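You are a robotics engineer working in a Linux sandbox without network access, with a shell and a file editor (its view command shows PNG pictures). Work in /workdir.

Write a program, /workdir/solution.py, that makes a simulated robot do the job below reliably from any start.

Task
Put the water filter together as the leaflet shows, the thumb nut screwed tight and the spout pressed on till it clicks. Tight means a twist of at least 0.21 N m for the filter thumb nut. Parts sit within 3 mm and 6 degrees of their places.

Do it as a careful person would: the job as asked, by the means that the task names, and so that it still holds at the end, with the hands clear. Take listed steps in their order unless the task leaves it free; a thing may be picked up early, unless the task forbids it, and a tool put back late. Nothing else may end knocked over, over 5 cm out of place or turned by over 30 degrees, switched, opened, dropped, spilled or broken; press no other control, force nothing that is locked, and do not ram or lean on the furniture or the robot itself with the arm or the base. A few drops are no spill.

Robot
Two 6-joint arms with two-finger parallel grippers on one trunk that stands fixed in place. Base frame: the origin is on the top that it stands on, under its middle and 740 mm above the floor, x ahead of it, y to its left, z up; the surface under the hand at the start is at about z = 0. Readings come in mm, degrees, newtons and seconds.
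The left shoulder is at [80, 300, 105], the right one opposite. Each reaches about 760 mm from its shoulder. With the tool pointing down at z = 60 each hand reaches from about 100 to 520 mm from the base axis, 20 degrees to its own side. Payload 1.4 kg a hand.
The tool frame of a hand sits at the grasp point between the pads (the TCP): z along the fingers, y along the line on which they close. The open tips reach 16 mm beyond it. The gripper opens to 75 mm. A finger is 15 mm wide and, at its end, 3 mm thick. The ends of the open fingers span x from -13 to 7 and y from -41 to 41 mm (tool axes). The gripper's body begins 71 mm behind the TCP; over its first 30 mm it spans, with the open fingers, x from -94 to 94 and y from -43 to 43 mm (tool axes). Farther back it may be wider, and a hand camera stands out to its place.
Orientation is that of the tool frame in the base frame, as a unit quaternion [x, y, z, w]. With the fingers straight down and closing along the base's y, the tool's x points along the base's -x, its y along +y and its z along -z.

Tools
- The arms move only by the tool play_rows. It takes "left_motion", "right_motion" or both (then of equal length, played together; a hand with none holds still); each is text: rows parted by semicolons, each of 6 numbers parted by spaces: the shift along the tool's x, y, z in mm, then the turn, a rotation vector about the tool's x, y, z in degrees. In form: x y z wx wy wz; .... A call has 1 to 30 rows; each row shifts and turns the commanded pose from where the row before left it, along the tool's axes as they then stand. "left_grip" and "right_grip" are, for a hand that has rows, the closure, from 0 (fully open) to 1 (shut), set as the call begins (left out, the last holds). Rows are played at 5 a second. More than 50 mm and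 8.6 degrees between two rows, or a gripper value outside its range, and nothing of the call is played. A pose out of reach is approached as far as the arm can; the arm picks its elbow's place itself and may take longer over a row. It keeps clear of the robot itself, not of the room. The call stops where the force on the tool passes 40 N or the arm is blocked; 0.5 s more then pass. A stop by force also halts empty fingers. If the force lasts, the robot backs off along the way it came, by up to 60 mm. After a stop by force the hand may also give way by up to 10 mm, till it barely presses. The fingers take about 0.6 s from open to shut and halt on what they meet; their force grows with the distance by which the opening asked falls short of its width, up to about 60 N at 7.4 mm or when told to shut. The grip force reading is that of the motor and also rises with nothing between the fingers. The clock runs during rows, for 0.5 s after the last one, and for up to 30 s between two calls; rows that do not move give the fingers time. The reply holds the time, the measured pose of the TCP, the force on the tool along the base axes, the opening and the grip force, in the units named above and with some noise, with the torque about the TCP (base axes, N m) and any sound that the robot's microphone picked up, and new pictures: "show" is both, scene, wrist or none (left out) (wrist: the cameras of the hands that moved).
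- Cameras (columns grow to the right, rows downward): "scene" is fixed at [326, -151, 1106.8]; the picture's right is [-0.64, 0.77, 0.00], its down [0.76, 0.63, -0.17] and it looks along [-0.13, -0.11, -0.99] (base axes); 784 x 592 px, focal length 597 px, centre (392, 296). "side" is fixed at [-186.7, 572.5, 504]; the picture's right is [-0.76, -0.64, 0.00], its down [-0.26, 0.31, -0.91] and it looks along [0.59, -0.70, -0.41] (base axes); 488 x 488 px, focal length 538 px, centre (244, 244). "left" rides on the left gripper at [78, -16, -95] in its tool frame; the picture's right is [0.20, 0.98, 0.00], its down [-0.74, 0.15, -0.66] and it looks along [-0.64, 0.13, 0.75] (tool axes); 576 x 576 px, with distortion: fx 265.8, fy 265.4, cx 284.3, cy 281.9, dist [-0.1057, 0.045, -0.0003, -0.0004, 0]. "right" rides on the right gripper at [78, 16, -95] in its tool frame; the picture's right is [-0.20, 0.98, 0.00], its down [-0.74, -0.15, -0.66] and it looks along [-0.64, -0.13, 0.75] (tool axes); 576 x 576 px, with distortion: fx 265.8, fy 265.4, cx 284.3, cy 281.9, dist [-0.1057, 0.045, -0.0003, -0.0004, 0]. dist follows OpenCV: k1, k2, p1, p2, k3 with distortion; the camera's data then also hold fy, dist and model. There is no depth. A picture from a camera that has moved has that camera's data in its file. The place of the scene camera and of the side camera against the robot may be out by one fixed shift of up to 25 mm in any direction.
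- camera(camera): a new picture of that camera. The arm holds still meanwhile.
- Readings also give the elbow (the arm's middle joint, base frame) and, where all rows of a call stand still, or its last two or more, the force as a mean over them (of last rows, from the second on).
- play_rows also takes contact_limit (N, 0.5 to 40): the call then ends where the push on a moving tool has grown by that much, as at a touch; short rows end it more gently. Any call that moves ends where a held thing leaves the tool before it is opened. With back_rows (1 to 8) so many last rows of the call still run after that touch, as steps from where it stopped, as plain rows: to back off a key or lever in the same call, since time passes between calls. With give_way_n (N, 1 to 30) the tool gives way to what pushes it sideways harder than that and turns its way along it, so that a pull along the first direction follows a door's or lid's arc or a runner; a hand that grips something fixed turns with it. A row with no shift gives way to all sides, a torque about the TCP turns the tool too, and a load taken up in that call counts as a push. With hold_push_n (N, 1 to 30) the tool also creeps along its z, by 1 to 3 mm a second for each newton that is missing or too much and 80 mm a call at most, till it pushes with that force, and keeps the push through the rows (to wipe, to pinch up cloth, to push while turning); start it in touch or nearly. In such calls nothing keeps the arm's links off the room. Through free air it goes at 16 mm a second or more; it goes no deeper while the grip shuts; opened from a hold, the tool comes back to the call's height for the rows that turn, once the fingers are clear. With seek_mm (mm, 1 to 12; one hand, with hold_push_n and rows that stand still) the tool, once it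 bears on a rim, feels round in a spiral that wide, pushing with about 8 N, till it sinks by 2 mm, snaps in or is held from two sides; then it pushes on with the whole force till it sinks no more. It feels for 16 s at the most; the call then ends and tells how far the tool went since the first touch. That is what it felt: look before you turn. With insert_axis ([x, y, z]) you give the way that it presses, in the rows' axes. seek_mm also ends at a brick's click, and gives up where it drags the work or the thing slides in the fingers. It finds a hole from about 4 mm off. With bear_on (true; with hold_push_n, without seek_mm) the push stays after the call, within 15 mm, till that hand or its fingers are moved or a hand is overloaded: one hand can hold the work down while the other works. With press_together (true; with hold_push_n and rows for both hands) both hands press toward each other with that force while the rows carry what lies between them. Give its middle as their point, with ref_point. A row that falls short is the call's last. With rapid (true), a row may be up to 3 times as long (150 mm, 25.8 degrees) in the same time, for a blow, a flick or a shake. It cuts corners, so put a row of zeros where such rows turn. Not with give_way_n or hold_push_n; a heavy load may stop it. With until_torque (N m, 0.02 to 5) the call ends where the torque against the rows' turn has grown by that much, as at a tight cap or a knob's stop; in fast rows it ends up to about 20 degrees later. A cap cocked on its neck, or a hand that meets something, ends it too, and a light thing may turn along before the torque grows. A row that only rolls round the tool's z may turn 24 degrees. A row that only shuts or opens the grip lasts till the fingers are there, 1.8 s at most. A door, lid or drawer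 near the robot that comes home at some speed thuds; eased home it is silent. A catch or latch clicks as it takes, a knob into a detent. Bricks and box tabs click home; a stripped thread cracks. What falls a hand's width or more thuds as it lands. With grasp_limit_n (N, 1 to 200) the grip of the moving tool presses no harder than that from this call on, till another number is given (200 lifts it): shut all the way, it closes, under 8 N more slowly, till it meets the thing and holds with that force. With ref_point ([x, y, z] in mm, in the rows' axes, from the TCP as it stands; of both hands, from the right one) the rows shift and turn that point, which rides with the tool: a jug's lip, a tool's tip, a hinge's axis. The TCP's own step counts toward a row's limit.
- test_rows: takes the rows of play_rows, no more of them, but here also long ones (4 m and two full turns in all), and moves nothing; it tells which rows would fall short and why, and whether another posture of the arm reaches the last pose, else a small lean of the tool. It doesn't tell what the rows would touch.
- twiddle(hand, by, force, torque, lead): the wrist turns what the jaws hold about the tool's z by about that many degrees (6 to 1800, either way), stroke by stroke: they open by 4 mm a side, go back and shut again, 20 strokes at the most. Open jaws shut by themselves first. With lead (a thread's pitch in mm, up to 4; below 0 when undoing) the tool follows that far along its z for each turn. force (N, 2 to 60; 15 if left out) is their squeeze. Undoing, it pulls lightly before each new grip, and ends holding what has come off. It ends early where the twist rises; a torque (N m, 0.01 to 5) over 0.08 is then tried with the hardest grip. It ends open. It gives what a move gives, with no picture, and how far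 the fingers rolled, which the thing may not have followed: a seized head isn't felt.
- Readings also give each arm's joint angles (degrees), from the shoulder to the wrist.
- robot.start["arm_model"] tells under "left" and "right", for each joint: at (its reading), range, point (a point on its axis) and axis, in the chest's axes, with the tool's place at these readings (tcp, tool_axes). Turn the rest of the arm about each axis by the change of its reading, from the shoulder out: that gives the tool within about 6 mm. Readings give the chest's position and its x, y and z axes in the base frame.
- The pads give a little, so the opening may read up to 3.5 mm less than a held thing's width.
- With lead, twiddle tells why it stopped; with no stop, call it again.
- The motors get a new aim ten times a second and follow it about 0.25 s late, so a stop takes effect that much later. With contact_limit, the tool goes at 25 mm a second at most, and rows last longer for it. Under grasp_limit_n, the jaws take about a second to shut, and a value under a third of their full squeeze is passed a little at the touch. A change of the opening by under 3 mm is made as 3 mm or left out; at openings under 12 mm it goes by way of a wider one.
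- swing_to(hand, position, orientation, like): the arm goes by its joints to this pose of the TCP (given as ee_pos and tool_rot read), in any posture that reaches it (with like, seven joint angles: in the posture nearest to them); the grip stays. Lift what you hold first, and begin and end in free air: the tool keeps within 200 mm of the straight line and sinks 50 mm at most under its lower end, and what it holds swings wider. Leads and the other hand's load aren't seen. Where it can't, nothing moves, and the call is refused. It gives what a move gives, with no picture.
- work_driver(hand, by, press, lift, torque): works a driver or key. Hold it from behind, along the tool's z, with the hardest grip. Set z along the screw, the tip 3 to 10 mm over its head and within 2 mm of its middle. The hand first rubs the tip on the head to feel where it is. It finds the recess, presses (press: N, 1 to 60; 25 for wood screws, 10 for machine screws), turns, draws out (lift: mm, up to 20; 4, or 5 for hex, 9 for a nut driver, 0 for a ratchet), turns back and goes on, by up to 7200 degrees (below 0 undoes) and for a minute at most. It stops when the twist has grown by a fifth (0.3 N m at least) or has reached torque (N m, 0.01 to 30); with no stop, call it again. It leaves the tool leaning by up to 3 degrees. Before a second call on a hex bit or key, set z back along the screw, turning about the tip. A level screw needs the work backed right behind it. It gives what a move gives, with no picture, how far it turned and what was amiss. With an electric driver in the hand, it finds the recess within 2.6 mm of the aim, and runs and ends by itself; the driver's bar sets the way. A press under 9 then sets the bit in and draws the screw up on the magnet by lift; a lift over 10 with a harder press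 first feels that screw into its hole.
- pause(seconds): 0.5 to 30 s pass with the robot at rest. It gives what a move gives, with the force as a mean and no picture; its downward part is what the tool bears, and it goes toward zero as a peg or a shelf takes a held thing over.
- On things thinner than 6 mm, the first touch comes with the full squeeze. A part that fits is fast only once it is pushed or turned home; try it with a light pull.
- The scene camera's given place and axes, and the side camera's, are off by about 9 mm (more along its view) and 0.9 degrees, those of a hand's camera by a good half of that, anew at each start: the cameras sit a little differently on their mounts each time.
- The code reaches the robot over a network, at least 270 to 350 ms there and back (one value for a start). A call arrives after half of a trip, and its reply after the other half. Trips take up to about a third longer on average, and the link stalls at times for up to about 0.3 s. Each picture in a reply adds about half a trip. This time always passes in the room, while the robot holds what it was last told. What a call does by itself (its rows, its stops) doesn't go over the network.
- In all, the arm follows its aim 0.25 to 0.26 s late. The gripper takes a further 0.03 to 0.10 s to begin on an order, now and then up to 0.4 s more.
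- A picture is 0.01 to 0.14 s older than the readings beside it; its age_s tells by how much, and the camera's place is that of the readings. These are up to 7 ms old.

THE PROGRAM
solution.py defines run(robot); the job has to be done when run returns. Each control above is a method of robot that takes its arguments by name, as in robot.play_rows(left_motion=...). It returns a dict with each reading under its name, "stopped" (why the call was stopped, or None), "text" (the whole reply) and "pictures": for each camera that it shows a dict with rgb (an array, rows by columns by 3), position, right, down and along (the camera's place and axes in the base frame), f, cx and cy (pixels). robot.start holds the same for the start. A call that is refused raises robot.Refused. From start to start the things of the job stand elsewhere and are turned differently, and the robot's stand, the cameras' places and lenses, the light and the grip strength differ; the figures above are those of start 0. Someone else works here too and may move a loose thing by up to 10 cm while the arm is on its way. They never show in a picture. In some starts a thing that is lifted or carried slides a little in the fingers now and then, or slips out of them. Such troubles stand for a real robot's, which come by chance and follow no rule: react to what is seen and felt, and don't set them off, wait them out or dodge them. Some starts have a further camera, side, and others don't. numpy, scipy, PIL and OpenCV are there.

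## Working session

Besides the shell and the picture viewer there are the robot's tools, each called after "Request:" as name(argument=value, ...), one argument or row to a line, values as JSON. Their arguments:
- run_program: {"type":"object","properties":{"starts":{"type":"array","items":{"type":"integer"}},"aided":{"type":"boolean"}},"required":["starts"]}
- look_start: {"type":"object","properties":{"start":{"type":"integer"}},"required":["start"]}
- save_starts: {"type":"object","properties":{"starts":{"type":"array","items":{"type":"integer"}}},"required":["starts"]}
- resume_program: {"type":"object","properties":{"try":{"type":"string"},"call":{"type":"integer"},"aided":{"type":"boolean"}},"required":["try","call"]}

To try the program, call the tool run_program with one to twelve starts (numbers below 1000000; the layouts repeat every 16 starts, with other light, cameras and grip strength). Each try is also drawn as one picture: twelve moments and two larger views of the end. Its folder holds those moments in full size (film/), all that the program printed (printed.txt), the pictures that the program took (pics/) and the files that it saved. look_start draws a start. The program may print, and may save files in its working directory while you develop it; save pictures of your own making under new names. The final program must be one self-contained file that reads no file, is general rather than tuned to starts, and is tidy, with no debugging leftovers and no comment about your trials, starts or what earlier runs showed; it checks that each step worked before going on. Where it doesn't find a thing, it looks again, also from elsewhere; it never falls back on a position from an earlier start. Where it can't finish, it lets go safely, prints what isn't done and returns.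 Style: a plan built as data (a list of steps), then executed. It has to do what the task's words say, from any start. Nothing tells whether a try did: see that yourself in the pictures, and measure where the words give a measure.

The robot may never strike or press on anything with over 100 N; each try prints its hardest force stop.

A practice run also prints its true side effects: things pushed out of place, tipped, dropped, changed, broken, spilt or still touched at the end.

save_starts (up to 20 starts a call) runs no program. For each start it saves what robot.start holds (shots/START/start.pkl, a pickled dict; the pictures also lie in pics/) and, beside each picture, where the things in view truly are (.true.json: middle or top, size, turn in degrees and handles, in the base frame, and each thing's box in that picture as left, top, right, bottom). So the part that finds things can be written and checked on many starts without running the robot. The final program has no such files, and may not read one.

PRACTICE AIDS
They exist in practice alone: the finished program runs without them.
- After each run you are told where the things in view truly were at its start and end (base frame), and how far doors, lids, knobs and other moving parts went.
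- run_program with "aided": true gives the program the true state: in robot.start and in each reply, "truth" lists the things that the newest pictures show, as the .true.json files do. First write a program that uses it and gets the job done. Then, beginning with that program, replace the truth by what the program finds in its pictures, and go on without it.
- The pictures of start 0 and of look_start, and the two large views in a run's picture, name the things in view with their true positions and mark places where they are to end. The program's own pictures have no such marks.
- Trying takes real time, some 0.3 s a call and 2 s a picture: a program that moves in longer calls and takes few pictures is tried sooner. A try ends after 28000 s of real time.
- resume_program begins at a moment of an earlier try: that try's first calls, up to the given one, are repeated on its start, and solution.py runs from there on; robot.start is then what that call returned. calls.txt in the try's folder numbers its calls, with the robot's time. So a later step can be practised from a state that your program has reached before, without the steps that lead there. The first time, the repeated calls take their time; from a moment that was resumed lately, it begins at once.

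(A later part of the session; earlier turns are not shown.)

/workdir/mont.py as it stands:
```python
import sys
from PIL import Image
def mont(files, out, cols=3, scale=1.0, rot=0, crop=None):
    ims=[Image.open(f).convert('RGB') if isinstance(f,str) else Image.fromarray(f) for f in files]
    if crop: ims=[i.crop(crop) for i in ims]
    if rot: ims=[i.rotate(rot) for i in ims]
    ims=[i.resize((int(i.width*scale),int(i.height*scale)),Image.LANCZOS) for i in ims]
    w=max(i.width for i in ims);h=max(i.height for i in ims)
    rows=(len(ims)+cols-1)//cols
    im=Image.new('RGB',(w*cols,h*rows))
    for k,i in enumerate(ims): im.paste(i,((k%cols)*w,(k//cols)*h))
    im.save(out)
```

```bash
cd /workdir; cat runs/020_start0/printed.txt | cut -c1-200 | head -14;  python3 - <<'E'
from dev import *
fs=sorted(glob.glob('runs/020_start0/o*.jpg'))
mont([fs[i] for i in (1,2,3,4,5,7)],'v/a.png',3,0.55)
E
```

```text
   look 9 c26 r jump [ 2.6  0.7  1.3 -0.1 -0.3  0. ] tr9 sl7 sp7
   look 10 c28 r jump [0.1 0.4 0.  0.  0.  0.1] tr9 sl6 sp7
   at [-0.4 -1.  -1.4 -0.4  1.8 -5.2]
   gap 7.0 51.5
   look 11 c32 r jump [-0.3  0.5  0.   0.1  0.   0. ] tr9 ba8 sl7 sp9
   in hand [-3.1  0.6  0.3 -1.2 -1.3 -1.1] [-0.  -0.7]
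[(-180, 12), (-160, 21), (-140, 27), (-120, 29), (-100, 28), (-80, 23), (-60, 15), (-40, 5), (-20, -5), (0, -14), (20, -28), (40, -46), (60, -62), (80, -45), (100, -28), (120, -17), (140, -8), (160, 2
   look 12 c34 r jump [-0.3  0.2 -0.  -0.  -0.1  0. ] tr10 ba8 ri7 li10 nu9 sl6 sp9
hover c34 [ 2.7  0.5 64.5] tilt [-0.8 -0.6] yaw -61.5 F [ 5.1 -0.1  2. ] [([368.0, -304.0, 122.0], -118.0, 2, [62.0, 183.0])]
   look 13 c36 r jump [-0.2  0.1  0.   0.  -0.1  0. ] tr10 ba8 ri7 li10 nu9 sl7 sp9
near c36 [ 0.5 -0.8 45.5] tilt [1.2 2. ] yaw -60.5 F [-1.4  0.8 -0.6] [([370.0, -303.0, 104.0], -117.0, 2, [43.0, 164.0])]
near c37 [ 0.4  0.1 44.6] tilt [0.9 1.6] yaw -58.8 F [ 2.5 -0.1  1. ] [([370.0, -303.0, 103.0], -115.0, 1, [42.0, 163.0])]
saved sp1 at call 37
38 c38 [ 0.2 -0.6 37.8] tilt [1.5 2.5] yaw -58.4 F [-1.2 -0.3  0.1] [([371.0, -303.0, 96.0], -114.0, 3, [35.0, 157.0])]
```

View /workdir/v/a.png

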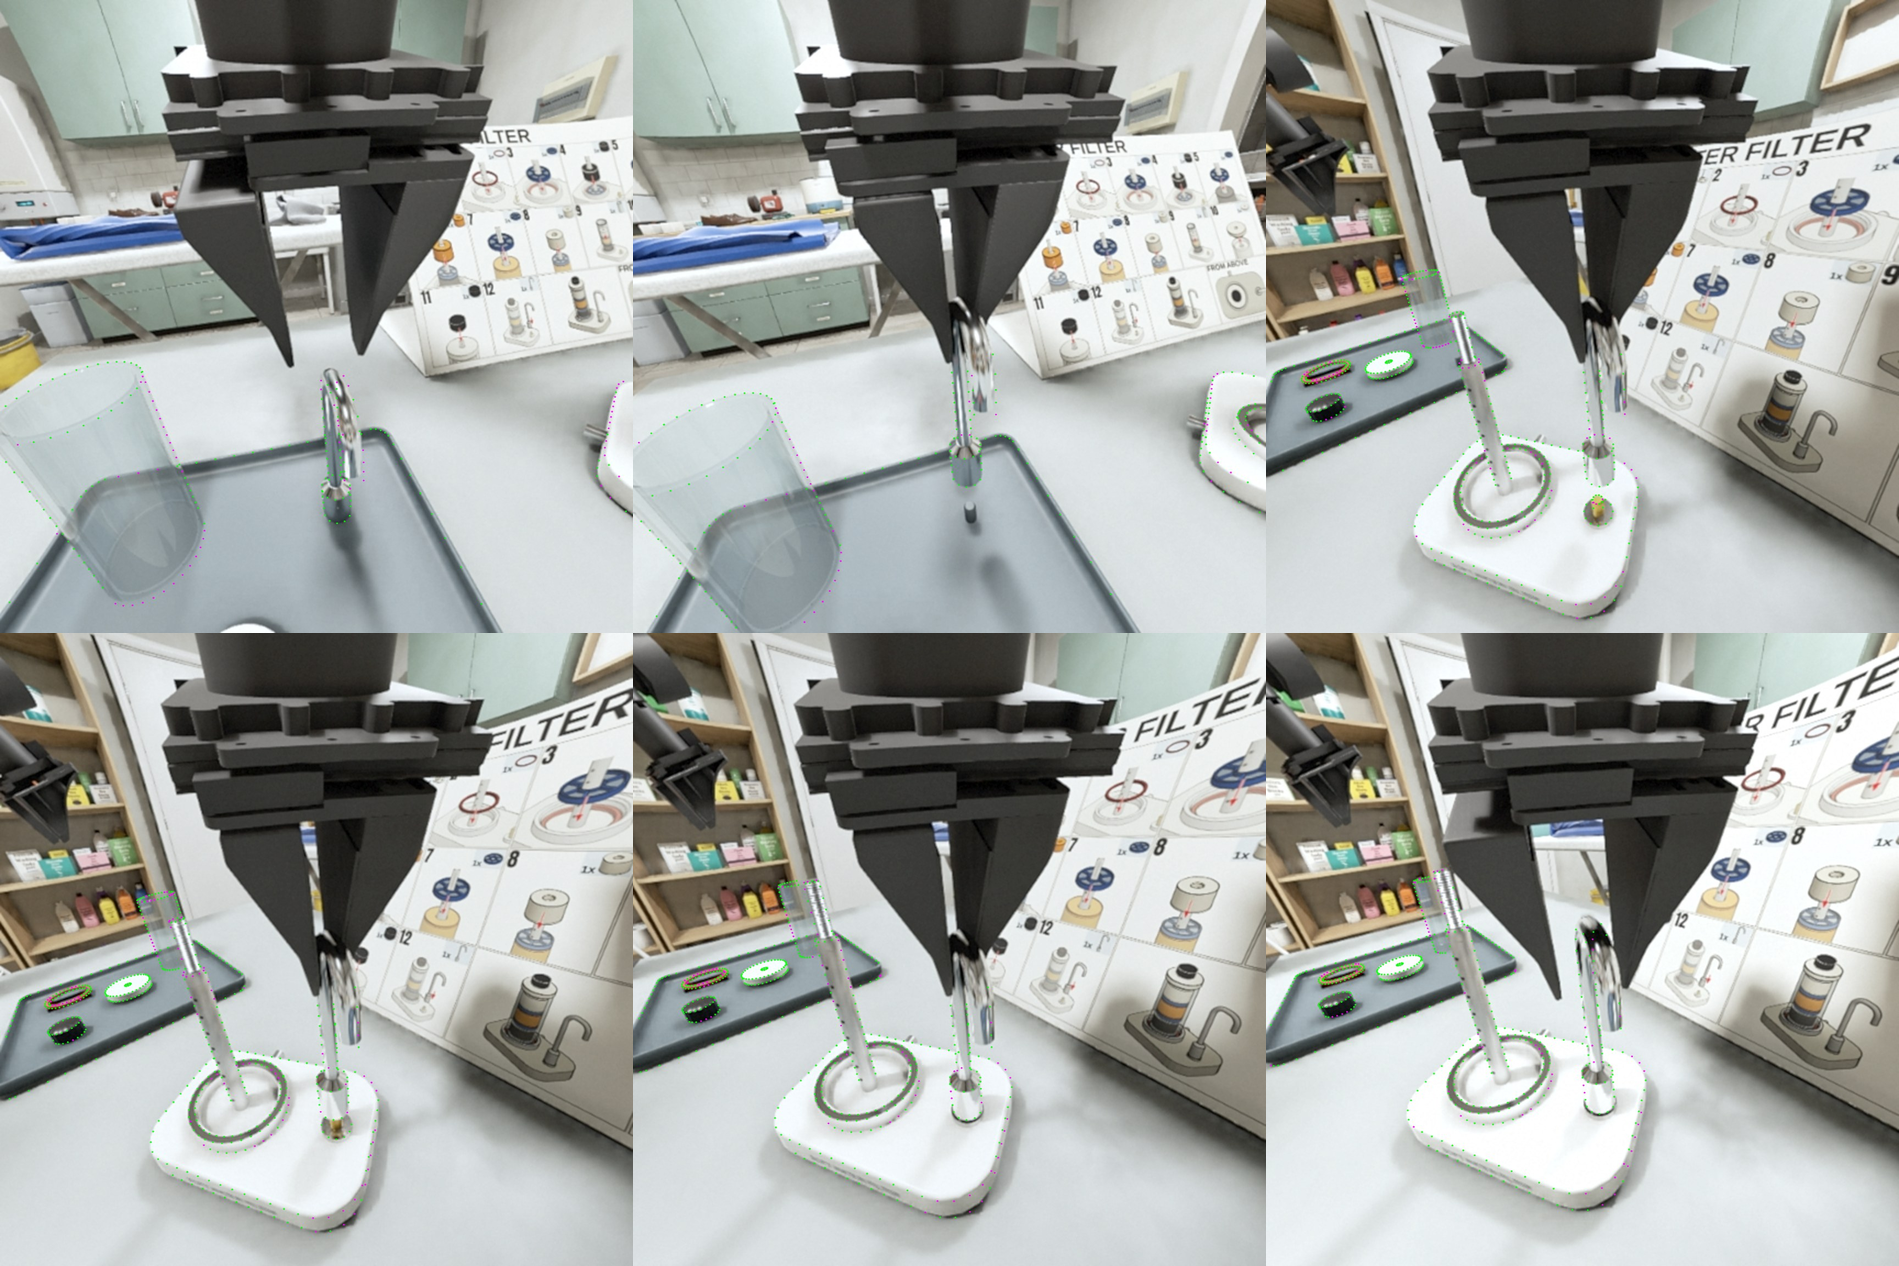

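```bash
cd /workdir && ls && wc -l src/*.py dbg.py x*.py && cat src/a_geom.py src/b_belief.py src/c_view.py
```

```text
D.pkl
bund.py
bund2.py
cams.pkl
dbg.py
dev.py
dims.py
errm.py
exp1.py
exp2.py
exp3.py
fing.pkl
fing.py
fing2.pkl
fing2.py
fingm.py
kin.py
mk.sh
mont.py
off.py
old
pics
poses.pkl
runs
shots
solution.py
src
start0
sub.py
t1.py
t2.py
t3.py
v
x1.py
x2.py
x3.py
x4.py
x5.py
x6.py
x7.py
x8.py
zoom.py
  130 src/a_geom.py
   61 src/b_belief.py
   94 src/c_view.py
  153 src/d_shapes.py
  172 src/e_sight.py
  185 src/f_arm.py
  207 src/g_cell.py
  135 src/h_job.py
   77 dbg.py
   31 x1.py
   33 x2.py
   55 x3.py
   21 x4.py
   11 x5.py
   17 x6.py
   22 x7.py
   25 x8.py
 1429 total
from itertools import product

import cv2
import numpy as np
from scipy.linalg import block_diag
from scipy.spatial.transform import Rotation

# ---------------------------------------------------------------- geometry

EX, EY, EZ = np.eye(3)
TOOL_DOWN = np.diag([-1.0, 1.0, -1.0])


def turn(axis, degrees):
    return cv2.Rodrigues(np.asarray(axis, float) * np.radians(degrees))[0]


def rotvec(matrix):
    return Rotation.from_matrix(matrix).as_rotvec(degrees=True)


def unit(vector):
    return np.asarray(vector, float) / np.linalg.norm(vector)


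def wrap(degrees):
    return (degrees + 180.0) % 360.0 - 180.0


def bearing(vector):
    return np.degrees(np.arctan2(vector[1], vector[0]))


def heading(degrees):
    return np.array([np.cos(np.radians(degrees)), np.sin(np.radians(degrees)), 0.0])


def at_height(point, z):
    return np.array([point[0], point[1], z], float)


def attitude(yaw, pitch):
    """Tool axes with level jaws and the fingers leaning from straight down toward `yaw`."""
    return turn(EZ, yaw) @ turn(EY, -pitch) @ TOOL_DOWN


class Pose:
    """A rigid placement: axes (columns) and origin."""

    def __init__(self, axes=None, origin=(0.0, 0.0, 0.0)):
        self.axes = np.eye(3) if axes is None else np.asarray(axes, float)
        self.origin = np.asarray(origin, float)

    def __mul__(self, other):
        return Pose(self.axes @ other.axes, self.axes @ other.origin + self.origin)

    def __call__(self, points):
        return np.asarray(points, float) @ self.axes.T + self.origin

    def inverse(self):
        return Pose(self.axes.T, -self.axes.T @ self.origin)

    def nudged(self, step):
        """Shifted by step[:3] (mm) and turned about the origin by step[3:] (degrees), outer axes."""
        return Pose(turn(step[3:], 1.0) @ self.axes, self.origin + step[:3])

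    def minus(self, other):
        return np.r_[self.origin - other.origin, rotvec(self.axes @ other.axes.T)]


class Kinematics:
    """Joints: waist, shoulder, elbow, wrist pitch, wrist swing, roll; measured from the arm's foot."""

    UPPER, FORE, FORE_RISE, WRIST = 264.0, 252.25, 13.76, 73.8
    TCP = np.array([44.0, 0.0, 166.5])
    LOW = np.array([-140.0, -88.0, 2.0, -88.0, -88.0, -118.0])
    HIGH = np.array([140.0, 118.0, 160.0, 88.0, 88.0, 118.0])

    @classmethod
    def chain(cls, q):
        """Elbow and wrist positions, and the pose of the tool."""
        waist = turn(EZ, q[0])
        a, b = np.radians([q[1], q[1] + q[2] - cls.FORE_RISE])
        elbow = np.array([20.0 + cls.UPPER * np.sin(a), 0.0, cls.UPPER * np.cos(a)])
        wrist = elbow + cls.FORE * np.array([np.sin(b), 0.0, np.cos(b)])
        pitched = turn(EY, q[1] + q[2] + q[3] - 180.0)
        axes = waist @ pitched @ turn(EX, q[4]) @ turn(EZ, q[5]) @ TOOL_DOWN
        return waist @ elbow, waist @ wrist, Pose(axes, waist @ (wrist - cls.WRIST * pitched[:, 2]) + axes @ cls.TCP)

    @classmethod
    def forward(cls, q):
        return cls.chain(q)[2]

    @classmethod
    def inverse(cls, pose):
        """Joint angles for a pose; beyond the length of the arm the elbow comes out straight."""
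        centre = pose(-cls.TCP)
        waist = bearing(centre)
        m = turn(EZ, -waist) @ pose.axes @ TOOL_DOWN
        pitch, swing, roll = np.arctan2(m[0, 2], m[2, 2]), -np.arcsin(m[1, 2]), np.arctan2(m[1, 0], m[1, 1])
        out = np.hypot(centre[0], centre[1]) - 20.0 + cls.WRIST * np.sin(pitch)
        up = centre[2] + cls.WRIST * np.cos(pitch)
        bend = np.arccos(np.clip((out ** 2 + up ** 2 - cls.UPPER ** 2 - cls.FORE ** 2) / (2 * cls.UPPER * cls.FORE), -1, 1))
        shoulder = np.arctan2(out, up) - np.arctan2(cls.FORE * np.sin(bend), cls.UPPER + cls.FORE * np.cos(bend))
        elbow = bend + np.radians(cls.FORE_RISE)
        return np.r_[waist, np.degrees([shoulder, elbow, pitch + np.pi - shoulder - elbow, swing, roll])]

    @classmethod
    def margin(cls, q):
        """Degrees left to the nearest joint stop or to a stretched elbow."""
        return min(np.min(q - cls.LOW), np.min(cls.HIGH - q), q[2] - 30.0)

    @classmethod
    def linkage(cls, q):
        """A point on each joint's axis, the axes, and the pose of the tool."""
        elbow, wrist, tool = cls.chain(q)
        centre = tool(-cls.TCP)
        level = heading(q[0] + 90.0)
        points = np.array([[0.0, 0.0, 0.0], 20.0 * heading(q[0]), elbow, wrist, centre, centre])
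        return points, np.array([EZ, level, level, level, np.cross(level, unit(wrist - centre)), -tool.axes[:, 2]]), tool

    @classmethod
    def loads(cls, q):
        """The levers (dm) by which like weights at the elbow, wrist and hand turn each joint."""
        points, axes, tool = cls.linkage(q)
        weights = [(points[2], 2), (points[3], 3), (tool([-40.0, 0.0, -110.0]), 6)]
        return sum((axes[:, 1] * (at[0] - points[:, 0]) - axes[:, 0] * (at[1] - points[:, 1])) * (np.arange(6) < borne)
                   for at, borne in weights) / 100.0


# ---------------------------------------------------------------- what is known, and how well

class Belief:
    """The joint covariance of everything that the pictures refine: arms, cameras and things."""

    def __init__(self):
        self.members = []
        self.cover = np.zeros((0, 0))

    def join(self, member, spread):
        member.slots = len(self.cover) + np.arange(len(spread))
        self.members.append(member)
        self.cover = block_diag(self.cover, np.diag(np.square(spread)))

    def shift(self, step):
        for member in self.members:
            member.shift(step[member.slots])

    def loosen(self, slots, spread, keep=1.0):
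        factor = np.ones(len(self.cover))
        factor[slots] = keep
        self.cover *= np.outer(factor, factor)
        self.cover[slots, slots] += np.square(spread)


def levered(jacobian, lever):
    """The Jacobian of a point that rides on a frame, `lever` away from its origin."""
    return np.vstack([jacobian[:3] + np.radians(np.cross(jacobian[3:].T, lever).T), jacobian[3:]])


class Frame:
    """An uncertain placement, in the room or riding on a parent."""

    def __init__(self, belief, local, spread, parent=None):
        self.belief, self.local, self.parent = belief, local, parent
        belief.join(self, spread)

    @property
    def pose(self):
        return self.parent.pose * self.local if self.parent else self.local

    def shift(self, step):
        self.local = self.local.nudged(step)

    def put(self, pose, spread, parent=None):
        self.local, self.parent = parent.pose.inverse() * pose if parent else pose, parent
        self.belief.loosen(self.slots, spread, keep=0.0)

    def loosen(self, spread):
        self.belief.loosen(self.slots, spread)

    def jacobian(self):
        """Shift and turn of the frame, in the room's axes, for each entry of the belief."""
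        result, axes = np.zeros((6, len(self.belief.cover))), np.eye(3)
        if self.parent:
            axes = self.parent.pose.axes
            result = levered(self.parent.jacobian(), axes @ self.local.origin)
        result[:, self.slots] = block_diag(axes, axes)
        return result


# ---------------------------------------------------------------- pictures

def told_pose(picture):
    u, _, v = np.linalg.svd(np.array([picture["right"], picture["down"], picture["along"]], float).T)
    return Pose(u @ v, picture["position"])


def sample(image, pixels):
    """Values of an image at an array of (column, row) pairs with two leading axes."""
    return cv2.remap(image, pixels.astype(np.float32), None, cv2.INTER_LINEAR, borderMode=cv2.BORDER_REPLICATE)


def ramp(value, low, high):
    return np.clip((value - low) / (high - low), 0.0, 1.0)


class View:
    """A picture with its lens, prepared for measuring edges and colours."""

    def __init__(self, picture, camera):
        self.rgb, self.camera, self.eye = np.asarray(picture["rgb"]), camera, camera.pose
        self.focal = np.array([picture["f"], picture.get("fy", picture["f"])], float)
        self.centre = np.array([picture["cx"], picture["cy"]], float) - 0.5
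        self.radial = np.array(picture.get("dist", [0.0, 0.0])[:2], float)
        self.smooth = cv2.GaussianBlur(self.rgb.astype(np.float32), (0, 0), 0.7)
        mix = np.array([[0.3, 0.5, 0.2], [0.8, -0.8, 0.0], [0.35, 0.35, -0.7]], np.float32)
        self.tones = cv2.transform(np.sqrt(self.smooth + 8.0) * 16.0, mix)
        self.open = np.pad(np.ones(np.array(self.rgb.shape[:2]) - 8, np.float32), 4)
        self.maps = {}

    def project(self, points):
        """Pixels of points given in the camera's axes."""
        flat = points[..., :2] / np.maximum(points[..., 2:], 1.0)
        r2 = np.minimum(flat[..., :1] ** 2 + flat[..., 1:] ** 2, 4.0)
        return flat * (1 + self.radial[0] * r2 + self.radial[1] * r2 ** 2) * self.focal + self.centre

    def trace(self, points, halves):
        """Pixels, half lengths (as vectors) and normals of edge pieces given in the camera's axes."""
        pixels = self.project(points)
        along = (self.project(points + 0.1 * halves) - pixels) * 10.0
        return pixels, along, along[..., ::-1] * [1.0, -1.0] / (np.linalg.norm(along, axis=-1, keepdims=True) + 1e-9)

    def block(self, points):
        """Leave out of all measuring what lies behind the hull of these points (camera's axes)."""
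        hull = cv2.convexHull(np.clip(self.project(points), -3000, 3000).astype(np.int32))
        cv2.fillConvexPoly(self.open, hull, 0.0)
        cv2.polylines(self.open, [hull], True, 0.0, 6)

    def nearest_edges(self, pixels, along, normals, spread):
        """For each piece, the offset of the likeliest edge along its normal and a weight for it."""
        reach = np.ceil(2.5 * spread + 2.0)
        offsets = np.arange(-reach, reach + 0.01, 0.5)
        line = pixels[:, None] + offsets[:, None] * normals[:, None]
        profile = sum(sample(self.tones, line + k * along[:, None]) for k in np.linspace(-0.8, 0.8, 5)) / 5.0
        strength = np.linalg.norm(profile[:, 2:] - profile[:, :-2], axis=-1)
        before, here, after = strength[:, :-2], strength[:, 1:-1], strength[:, 2:]
        peak = (here > before) & (here >= after)
        place = offsets[2:-2] + 0.25 * (before - after) / np.minimum(before - 2 * here + after, -1e-6) * peak
        odds = peak * here ** 2 / (here ** 2 + 4.0 ** 2) * (1 + here / 30.0) * np.exp(-0.5 * (place / spread) ** 2)
        pick = np.arange(len(pixels)), np.argmax(odds, 1)
        return place[pick], odds[pick] / (odds.sum(1) + 0.15)

    def edge_support(self, pixels, normals, blur):
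        """Up to 1 for each piece: how clearly an edge with that normal runs through it."""
        if "edges" not in self.maps:
            smooth = cv2.GaussianBlur(self.tones, (0, 0), 0.5)
            dx, dy = (cv2.Sobel(smooth, cv2.CV_32F, *d, scale=0.125) for d in ((1, 0), (0, 1)))
            xx, yy, xy = np.sum(dx * dx, -1), np.sum(dy * dy, -1), np.sum(dx * dy, -1)
            self.maps["edges"] = np.dstack([xx - yy, 2 * xy]) * (self.open / (xx + yy + 3.5 ** 2))[..., None]
        if blur not in self.maps:
            self.maps[blur] = cv2.GaussianBlur(self.maps["edges"], (0, 0), blur) * np.hypot(1.0, blur / 2.0)
        field = sample(self.maps[blur], pixels)
        nx, ny = normals[..., 0], normals[..., 1]
        return np.clip(field[..., 0] * (nx * nx - ny * ny) + field[..., 1] * 2 * nx * ny, -0.1, 1.0)

    def colours(self):
        """For each colour name, a map of how well the pixels answer to it."""
        if "colours" not in self.maps:
            pixels = self.smooth[::6, ::6].reshape(-1, 3)
            light = pixels.mean(1)
            plain = (np.ptp(pixels, axis=1) < 0.25 * light) & (light > np.median(light))
            grey = np.median(pixels[plain], axis=0) if plain.any() else np.full(3, 170.0)
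            hue, rich, value = cv2.split(cv2.cvtColor((self.smooth + 5.0) / grey.astype(np.float32), cv2.COLOR_RGB2HSV))
            dull = ramp(rich, 0.6, 0.4)
            self.maps["colours"] = {
                "red": ramp(np.abs(wrap(hue)), 22, 12) * ramp(rich, 0.25, 0.45),
                "orange": ramp(np.abs(hue - 30), 20, 13) * ramp(rich, 0.3, 0.5),
                "blue": ramp(np.abs(hue - 218), 30, 18) * ramp(rich, 0.3, 0.5),
                "white": ramp(value, 0.8, 1.1) * ramp(rich, 0.3, 0.2),
                "black": ramp(value, 0.55, 0.3) * dull,
                "slate": ramp(value, 0.9, 0.7) * ramp(value, 0.1, 0.2) * dull * ramp(np.abs(hue - 205), 70, 45)}
        return self.maps["colours"]
```

```bash
cd /workdir && cat src/d_shapes.py src/e_sight.py
```

```text
# ---------------------------------------------------------------- shapes

class Shape:
    """Edges of a thing as short pieces, and the upright tubes that it fills.

    A piece with a radius is the outline of a round bar; a sharp one shows where one of
    its two faces is turned to the camera.
    """

    def __init__(self, height, radius, turns=None):
        self.height, self.radius = height, radius
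        self.turns, self.turned = turns, turns is not None
        self.pieces = np.zeros((0, 13))
        self.tubes = []
        self.hull = []
        self.coats = []

    def curve(self, points, radius=0.0, faces=None):
        points = np.asarray(points, float)
        half = np.diff(points, axis=0) / 2.0
        outward = np.cross(half, EZ) / np.linalg.norm(half, axis=1, keepdims=True)
        normals = {"up": EZ + 0 * half, "down": -EZ + 0 * half, "out": outward, "in": -outward, "any": 0 * half}
        first, second = (faces or "any any").split()
        for signed in (radius, -radius) if radius else (0.0,):
            rows = np.c_[points[:-1] + half, half, np.full(len(half), signed), normals[first], normals[second]]
            self.pieces = np.vstack([self.pieces, rows])
        return self

    def circle(self, radius, z, faces=None, x=0.0, bar=0.0):
        count = int(np.clip(radius * 1.3, 10, 36))
        return self.curve([heading(a) * radius / np.cos(np.pi / count) + [x, 0.0, z]
                           for a in np.linspace(0.0, 360.0, count + 1)], bar, faces)

    def bar(self, radius, low, high, x=0.0):
        count = max(int((high - low) / 6.0 + 0.5), 1)
        return self.curve([[x, 0.0, z] for z in np.linspace(low, high, count + 1)], radius)

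    def post(self, radius, low, high, x=0.0, bore=0.0, foot="out down"):
        self.bar(radius, low, high, x).circle(radius, high, "up out", x)
        if foot:
            self.circle(radius, low, foot, x)
        if bore:
            self.circle(bore, high, "up up", x)
        self.tubes.append((x, bore, radius, low, high))
        return self

    def oblong(self, length, width, corner, z, faces, x=0.0, step=8.0):
        """A rectangle with round corners."""
        points = []
        for k, (sx, sy) in enumerate([(1, 1), (-1, 1), (-1, -1), (1, -1)]):
            centre = np.array([x + sx * (length / 2 - corner), sy * (width / 2 - corner), z])
            points += [centre + corner * heading(90 * k + a) for a in np.linspace(0, 90, 6)]
            side = (width if k % 2 else length) - 2 * corner
            shares = np.linspace(0, side, int(side / step) + 1)[1:-1]
            points += list(points[-1] + np.outer(shares, heading(90 * k + 180)))
        return self.curve(points + points[:1], 0.0, faces)

    def paint(self, colour, radii, z, x=0.0, count=8):
        """Points on circles at which the thing has this colour."""
        self.coats.append((colour, np.array([heading(a + 20.0 * r) * r + [x, 0.0, z] for r in radii
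                                             for a in np.arange(count) * 360.0 / count])))
        return self

    def bulk(self, radius, low, high, x=0.0):
        """Room that the hand has to keep out of, though it hides nothing."""
        self.hull.append((x, 0.0, radius, low, high))
        return self

    def facing(self, eye):
        """Edge points and whether they show, for an eye given in the shape's own axes."""
        middle, half, radius = self.pieces[:, :3], self.pieces[:, 3:6], self.pieces[:, 6:7]
        sight = eye - middle
        sight = sight / np.linalg.norm(sight, axis=-1, keepdims=True)
        across = np.cross(half, sight)
        breadth = np.linalg.norm(across, axis=-1, keepdims=True)
        turned = np.maximum(np.sum(sight * self.pieces[:, 7:10], -1), np.sum(sight * self.pieces[:, 10:], -1))
        plain = ~self.pieces[:, 7:].any(1)
        slanted = breadth[..., 0] > 0.25 * np.linalg.norm(half, axis=1)
        return middle + radius * across / (breadth + 1e-9), (plain | (turned > 0.08)) & slanted

    def hides(self, eye, points, slack):
        """Which of the points, given in the shape's own axes, lie behind its tubes."""
        hidden = np.zeros(len(points), bool)
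        ray = eye - points
        ray[:, 2] += 1e-9
        for x, inner, outer, low, high in self.tubes:
            ends = np.sort((np.array([[low - slack], [high + slack]]) - points[:, 2]) / ray[:, 2], axis=0)
            ends = np.clip(ends, 0.0, 1.0)
            flat = points[:, :2] - [x, 0.0]
            nearest = np.clip(-np.sum(flat * ray[:, :2], 1) / np.sum(ray[:, :2] ** 2, 1), *ends)
            reach = [np.linalg.norm(flat + t[:, None] * ray[:, :2], axis=1) for t in (*ends, nearest)]
            hidden |= (ends[1] > ends[0]) & (reach[2] < outer + slack) & (np.maximum(*reach[:2]) > inner - slack)
        return hidden


def cartridge(colour):
    return Shape(30.0, 22.0).post(22.0, 0.0, 30.0, bore=6.1).paint(colour, (11, 17), 30.0)


def base_shape():
    shape = Shape(164.0, 70.0, (360.0, 15.0)).oblong(150.0, 100.0, 26.0, 20.8, "up out", 19.8).oblong(147.0, 97.5, 26.0, 0.0, "out out", 19.8)
    shape.post(34.6, 21.5, 32.2, bore=30.5, foot="out out").post(5.8, 28.0, 134.0, foot=None).post(3.7, 134.0, 164.0, foot=None)
    shape.post(3.2, 27.0, 39.0, NIPPLE, foot=None).circle(9.6, 26.2, "up up", NIPPLE)
    return shape.paint("white", (41,), 22.0).paint("white", (17,), 22.0, NIPPLE).bulk(55.0, 0.0, 22.0).bulk(55.0, 0.0, 22.0, 42.0)


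def spout_shape():
    shape = Shape(120.0, 14.0, (360.0, 30.0)).post(8.7, 0.0, 24.0).bar(3.8, 28.0, 96.0).bar(3.8, 80.0, 96.0, 40.5)
    shape.curve([[20.25 - 20.25 * np.cos(a), 0.0, 96.0 + 20.25 * np.sin(a)] for a in np.linspace(0, np.pi, 11)], 3.8)
    return shape.bulk(4.0, 24.0, 108.0).bulk(4.0, 78.0, 108.0, 40.5).bulk(4.0, 108.0, 118.0, 11.0).bulk(4.0, 108.0, 118.0, 29.0)


def finger_shape(gap, side):
    """The outlines of both fingers as the hand's own camera sees them."""
    lines = [(-1, (-4.3, 0.4, 17.9), (-55.6, -2.6, -39.0), 20), (-1, (4.9, -7.3, -9.3), (4.8, -3.1, 13.9), 6),
             (-1, (5.1, -25.1, -53.2), (5.2, -8.7, -14.4), 16), (-1, (4.8, -25.4, -60.4), (4.9, -25.3, -54.4), 4),
             (1, (-49.7, 2.1, -33.4), (-7.6, -0.5, 13.1), 18), (1, (-4.5, 0.0, 15.5), (3.4, 0.1, 15.8), 3),
             (1, (5.2, 2.9, 13.5), (5.3, 6.9, -9.8), 8), (1, (5.6, 8.3, -14.7), (5.6, 22.1, -47.4), 14),
             (1, (4.6, 23.6, -50.1), (4.3, 23.9, -62.7), 6)]
    shape = Shape(0.0, 0.0)
    for finger, start, end, count in lines:
        shape.curve((np.linspace(start, end, count + 1) + [0.0, finger * gap / 2, 0.0]) * [1, side, 1])
    return shape


def hand_blocks(gap):
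    """The hand as a few convex blocks, in the tool's axes."""
    tip = np.array([[-5, 0, 17], [5, 0, 17], [5, 3.5, 17], [-5, 3.5, 17], [6, 9, -12], [-60, 0, -42], [6, 0, -72]])
    root = np.array([[6, 9, -12], [6, 26, -53], [6, 27, -72], [-60, 0, -42], [-60, 25, -72], [-75, 0, -72], [6, 0, -72]])
    body = np.array([[x, y, z] for x in (-94, 0) for y in (-60, -30, 0, 30, 60) for z in (-62, -110)], float)
    return [(block + [0, gap / 2, 0]) * [1, finger, 1] for block in (tip, root) for finger in (-1, 1)] + [body]


OPEN = 75.0
NIPPLE = 72.0
TRAY_FLOOR, RIBS = 6.0, 13.0
SHAPES = {
    "tray": Shape(18.0, 110.0, (180.0, 7.5)).oblong(225.0, 265.8, 13.0, 17.6, "in in", step=14.0)
    .oblong(223.5, 264.0, 13.0, 0.0, "out out", step=14.0).paint("slate", (35, 70, 100), TRAY_FLOOR, count=12),
    "ribs": Shape(RIBS, 0.0).curve([[9.0, -28.0, RIBS], [9.0, 28.0, RIBS]]).curve([[-9.0, -28.0, RIBS], [-9.0, 28.0, RIBS]]),
    "base": base_shape(),
    "ring": Shape(4.0, 28.0).circle(26.0, 2.0, bar=2.1).paint("red", (26,), 3.0, count=16).bulk(28.0, 0.0, 4.0),
    "disc": Shape(7.0, 22.0).post(22.1, 0.0, 7.0, bore=6.2).circle(19.4, 7.0, "up up").paint("blue", (8, 20), 7.0),
    "carbon cartridge": cartridge("black"),
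    "resin cartridge": cartridge("orange"),
    "mineral cartridge": cartridge("white"),
    "sleeve": Shape(116.0, 28.0).bar(27.6, 0.0, 116.0).circle(27.6, 116.0).circle(27.6, 0.0, "out out").bulk(28.0, 0.0, 116.0),
    "lid": Shape(16.0, 29.5).post(29.6, 7.2, 16.0, bore=4.1).paint("white", (12, 25), 16.0),
    "nut": Shape(20.0, 16.0).post(15.6, 4.3, 18.2).paint("black", (7, 12), 18.0),
    "spout": spout_shape(),
}


# ---------------------------------------------------------------- fitting shapes to pictures

def lying(shift, yaw=0.0):
    """The uncertainty of a thing that rests on a level surface."""
    return np.array([shift, shift, 0.1, 0.03, 0.03, yaw])


class Thing(Frame):
    def __init__(self, belief, kind, pose, spread, parent=None, shape=None):
        super().__init__(belief, pose, spread, parent)
        self.kind, self.shape = kind, shape or SHAPES[kind]
        self.match = self.shown = 0.0
        self.found = False


class Outline:
    """The edge pieces of one thing that show in a view, and how they move with the belief."""

    def __init__(self, view, thing, others):
        eye, pose = view.camera.pose, thing.pose
        points, facing = thing.shape.facing(pose.inverse()(eye.origin))
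        points = pose(points)
        seen = eye.inverse()(points)
        free = facing & (seen[:, 2] > 15.0) & (sample(view.open, view.project(seen)[None])[0] > 0.99)
        for other in others:
            if free.any() and other.shape.tubes:
                back = other.pose.inverse()
                slack = -0.7 if other is thing or thing.parent is other or thing.parent is other.parent is not None else 2.0
                free[free] = ~other.shape.hides(back(eye.origin), back(points[free]), slack)
        self.thing, self.count, self.share = thing, free.sum(), free.sum() / max(facing.sum(), 1)
        if self.count:
            halves = thing.shape.pieces[free, 3:6] @ pose.axes.T @ eye.axes
            self.pixels, self.along, self.normals = view.trace(seen[free], halves)
            slopes = np.stack([view.project(seen[free] + 0.01 * axis) - self.pixels for axis in eye.axes], -1) * 100.0
            lever = (points[free] - pose.origin)[:, None]
            relative = thing.jacobian() - levered(view.camera.jacobian(), pose.origin - eye.origin)
            self.motion = np.concatenate([slopes, np.radians(np.cross(lever, slopes))], -1) @ relative


def outlines(view, things, others):
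    found = [Outline(view, thing, others) for thing in things]
    return [outline for outline in found if outline.count >= 10]


def coat_factor(view, shape, pixels_of):
    """Between 0.25 and 1: how well the picture has the shape's colours at `pixels_of` its spots."""
    factor = 1.0
    for colour, spots in shape.coats:
        coat = sample(view.colours()[colour], pixels_of(spots)).mean(1)
        factor = factor * (0.25 + 0.75 * ramp(coat, 0.05, 0.65)) ** (1.0 / len(shape.coats))
    return factor


def rough_step(cover, view, line):
    """A draw from the belief that lays an outline onto the picture's edges, by sampling."""
    random = np.random.default_rng(line.count)
    values, vectors = np.linalg.eigh(cover)
    root = vectors * np.sqrt(np.maximum(values, 0.0))
    pick = random.permutation(line.count)[:120]
    pixels, normals, motion = line.pixels[pick], line.normals[pick], line.motion[pick] @ root
    _, sizes, ways = np.linalg.svd(np.einsum("ka,kan->kn", normals, motion) / np.sqrt(len(pick)), False)
    if np.linalg.norm(sizes) < 0.7:
        return np.zeros(len(root))
    sizes, ways = sizes[sizes > 0.2], ways[sizes > 0.2]
    motion = motion @ ways.T
    seen = view.camera.pose.inverse() * line.thing.pose
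    best, width = np.zeros((1, len(sizes))), np.full(len(sizes), 1.4)
    for blur in [b for b in (6.0, 4.0, 3.0, 2.0) if b < 1.5 * np.linalg.norm(sizes)] + [1.4, 1.0, 0.7]:
        draws = np.vstack([best, best[random.integers(len(best), size=1500)] + random.normal(size=(1500, len(sizes))) * width])
        shifts = (draws @ motion.reshape(-1, len(sizes)).T).reshape(len(draws), -1, 2)
        score = view.edge_support(pixels + shifts, normals, blur).mean(1)
        if sizes[0] > 6.0:
            score *= coat_factor(view, line.thing.shape, lambda spots: view.project(seen(spots)) + shifts.mean(1)[:, None])
        best = draws[np.argsort(0.004 * np.sum(draws ** 2, 1) - score)[:30]]
        width = np.minimum(0.7, 0.5 * blur / sizes)
    return root @ ways.T @ best[0]


def refine(belief, view, things, others, prior, total, spreads):
    """Gauss-Newton on the edges, the belief being `total` away from its prior; gives both anew."""
    cover = prior
    for spread in spreads:
        rows, offsets, weights = [], [], []
        for line in outlines(view, things, others):
            offset, weight = view.nearest_edges(line.pixels, line.along, line.normals, spread)
            line.thing.match = np.mean((np.abs(offset) < 1.2 * spread) * ramp(weight, 0.2, 0.6))
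            rows.append(np.einsum("ka,kan->kn", line.normals, line.motion))
            offsets.append(offset)
            weights.append(weight / (0.5 ** 2 * (1.0 + line.count / 25.0)))
        if not rows:
            break
        rows, offsets, weights = np.vstack(rows), np.concatenate(offsets), np.concatenate(weights)
        step = np.zeros(len(total))
        for _ in range(3):
            weighted = rows.T * (weights / (1.0 + ((offsets - rows @ step) / (0.7 * spread)) ** 2))
            cover = np.linalg.solve(np.eye(len(total)) + prior @ (weighted @ rows), prior)
            step = cover @ (weighted @ (offsets + rows @ total)) - total
        belief.shift(step)
        total = total + step
    view.eye = view.camera.pose
    return (cover + cover.T) / 2.0, total


def absorb(belief, view, things, others):
    """Match the things one by one, then update the belief with all that were found."""
    prior, total, found = belief.cover.copy(), np.zeros(len(belief.cover)), []
    for thing in things:
        thing.match = thing.shown = 0.0
        thing.found = False
        for nudge, needed in ((0.0, 0.55), (1.0, 0.65)):
            line = Outline(view, thing, others)
            thing.shown = line.share
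            if line.count < 16 or line.share < 0.25 or (nudge and (line.share < 0.5 or thing.parent)):
                break
            extra = np.zeros(len(total))
            extra[thing.slots] = (nudge * lying(4.0, 5.0 * thing.shape.turned)) ** 2
            step = rough_step(belief.cover + np.diag(extra), view, line)
            belief.shift(step)
            cover, step = refine(belief, view, [thing], others, belief.cover + np.diag(extra), step, (1.6, 1.1, 0.8))
            if thing.match > needed:
                belief.cover, prior, total, thing.found = cover, prior + np.diag(extra), total + step, True
                found.append(thing)
                break
            belief.shift(-step)
    belief.cover, _ = refine(belief, view, found, others, prior, total, (1.0, 0.8))


def likeness(view, shape, axes, origins, blur, most):
    """How well a view shows the shape at each of some places that lie close together."""
    eye = view.eye
    back = eye.inverse()
    points, facing = shape.facing(axes.T @ (eye.origin - origins.mean(0)))
    pick = np.flatnonzero(facing)
    pick = pick[np.linspace(0, len(pick) - 1, min(most, len(pick))).astype(int)]
    pixels, _, normals = view.trace(back(origins[:, None] + points[pick] @ axes.T), shape.pieces[pick, 3:6] @ axes.T @ eye.axes)
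    free = sample(view.open, pixels)
    score = (view.edge_support(pixels, normals, blur) * free).sum(1) / np.maximum(free.sum(1), 0.75 * len(pick))
    return score * coat_factor(view, shape, lambda spots: view.project(back(origins[:, None] + spots @ axes.T)))


def sightings(view, kind, low, high, z, allowed=None):
    """The best places (score, pose) for an upright thing between two corners, best first."""
    shape, eye = SHAPES[kind], view.eye
    turns = np.arange(0.0, *shape.turns) if shape.turned else np.zeros(1)
    step = float(np.clip(shape.radius / 6.0, 3.0, 12.0))
    tile = np.mgrid[:16, :16, :1].reshape(3, -1).T * step
    seeds = []
    for corner in np.mgrid[low[0]:high[0]:16 * step, low[1]:high[1]:16 * step].reshape(2, -1).T:
        origins = tile + at_height(corner, z)
        origins = origins[np.all(origins[:, :2] < high[:2], 1) & (allowed(origins) if allowed else True)]
        depth = eye.inverse()(origins)[:, 2]
        if len(origins) and depth.min() > 40.0:
            blur = float(2.0 ** np.round(np.log2(max(0.4 * step * view.focal[0] / depth.mean(), 0.7))))
            for yaw in turns:
                score = likeness(view, shape, turn(EZ, yaw), origins, blur, 48)
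                seeds += [(score[k], origins[k], yaw, blur) for k in np.argsort(-score)[:3]]
    seeds.sort(key=lambda seed: -seed[0])
    tried, found = [], []
    for _, origin, yaw, blur in seeds:
        if len(found) < 8 and all(np.linalg.norm(origin - o) > 2.5 * step or abs(wrap(yaw - y)) > 35.0 for o, y in tried):
            tried.append((origin, yaw))
            for share in (0.5, 0.2, 0.08):
                origins = origin + (np.mgrid[-2:3, -2:3, :1].reshape(3, -1).T * share * step)
                yaws = yaw + (np.arange(-2, 3) * share * turns[1] if len(turns) > 1 else turns)
                sharp = max(blur * share, 0.5) if share > 0.1 else 0.5
                scores = np.array([likeness(view, shape, turn(EZ, y), origins, sharp, 160) for y in yaws])
                i, k = np.unravel_index(np.argmax(scores), scores.shape)
                origin, yaw = origins[k], yaws[i]
            found.append((scores.max(), Pose(turn(EZ, yaw), origin)))
    return sorted(found, key=lambda pair: -pair[0])
```

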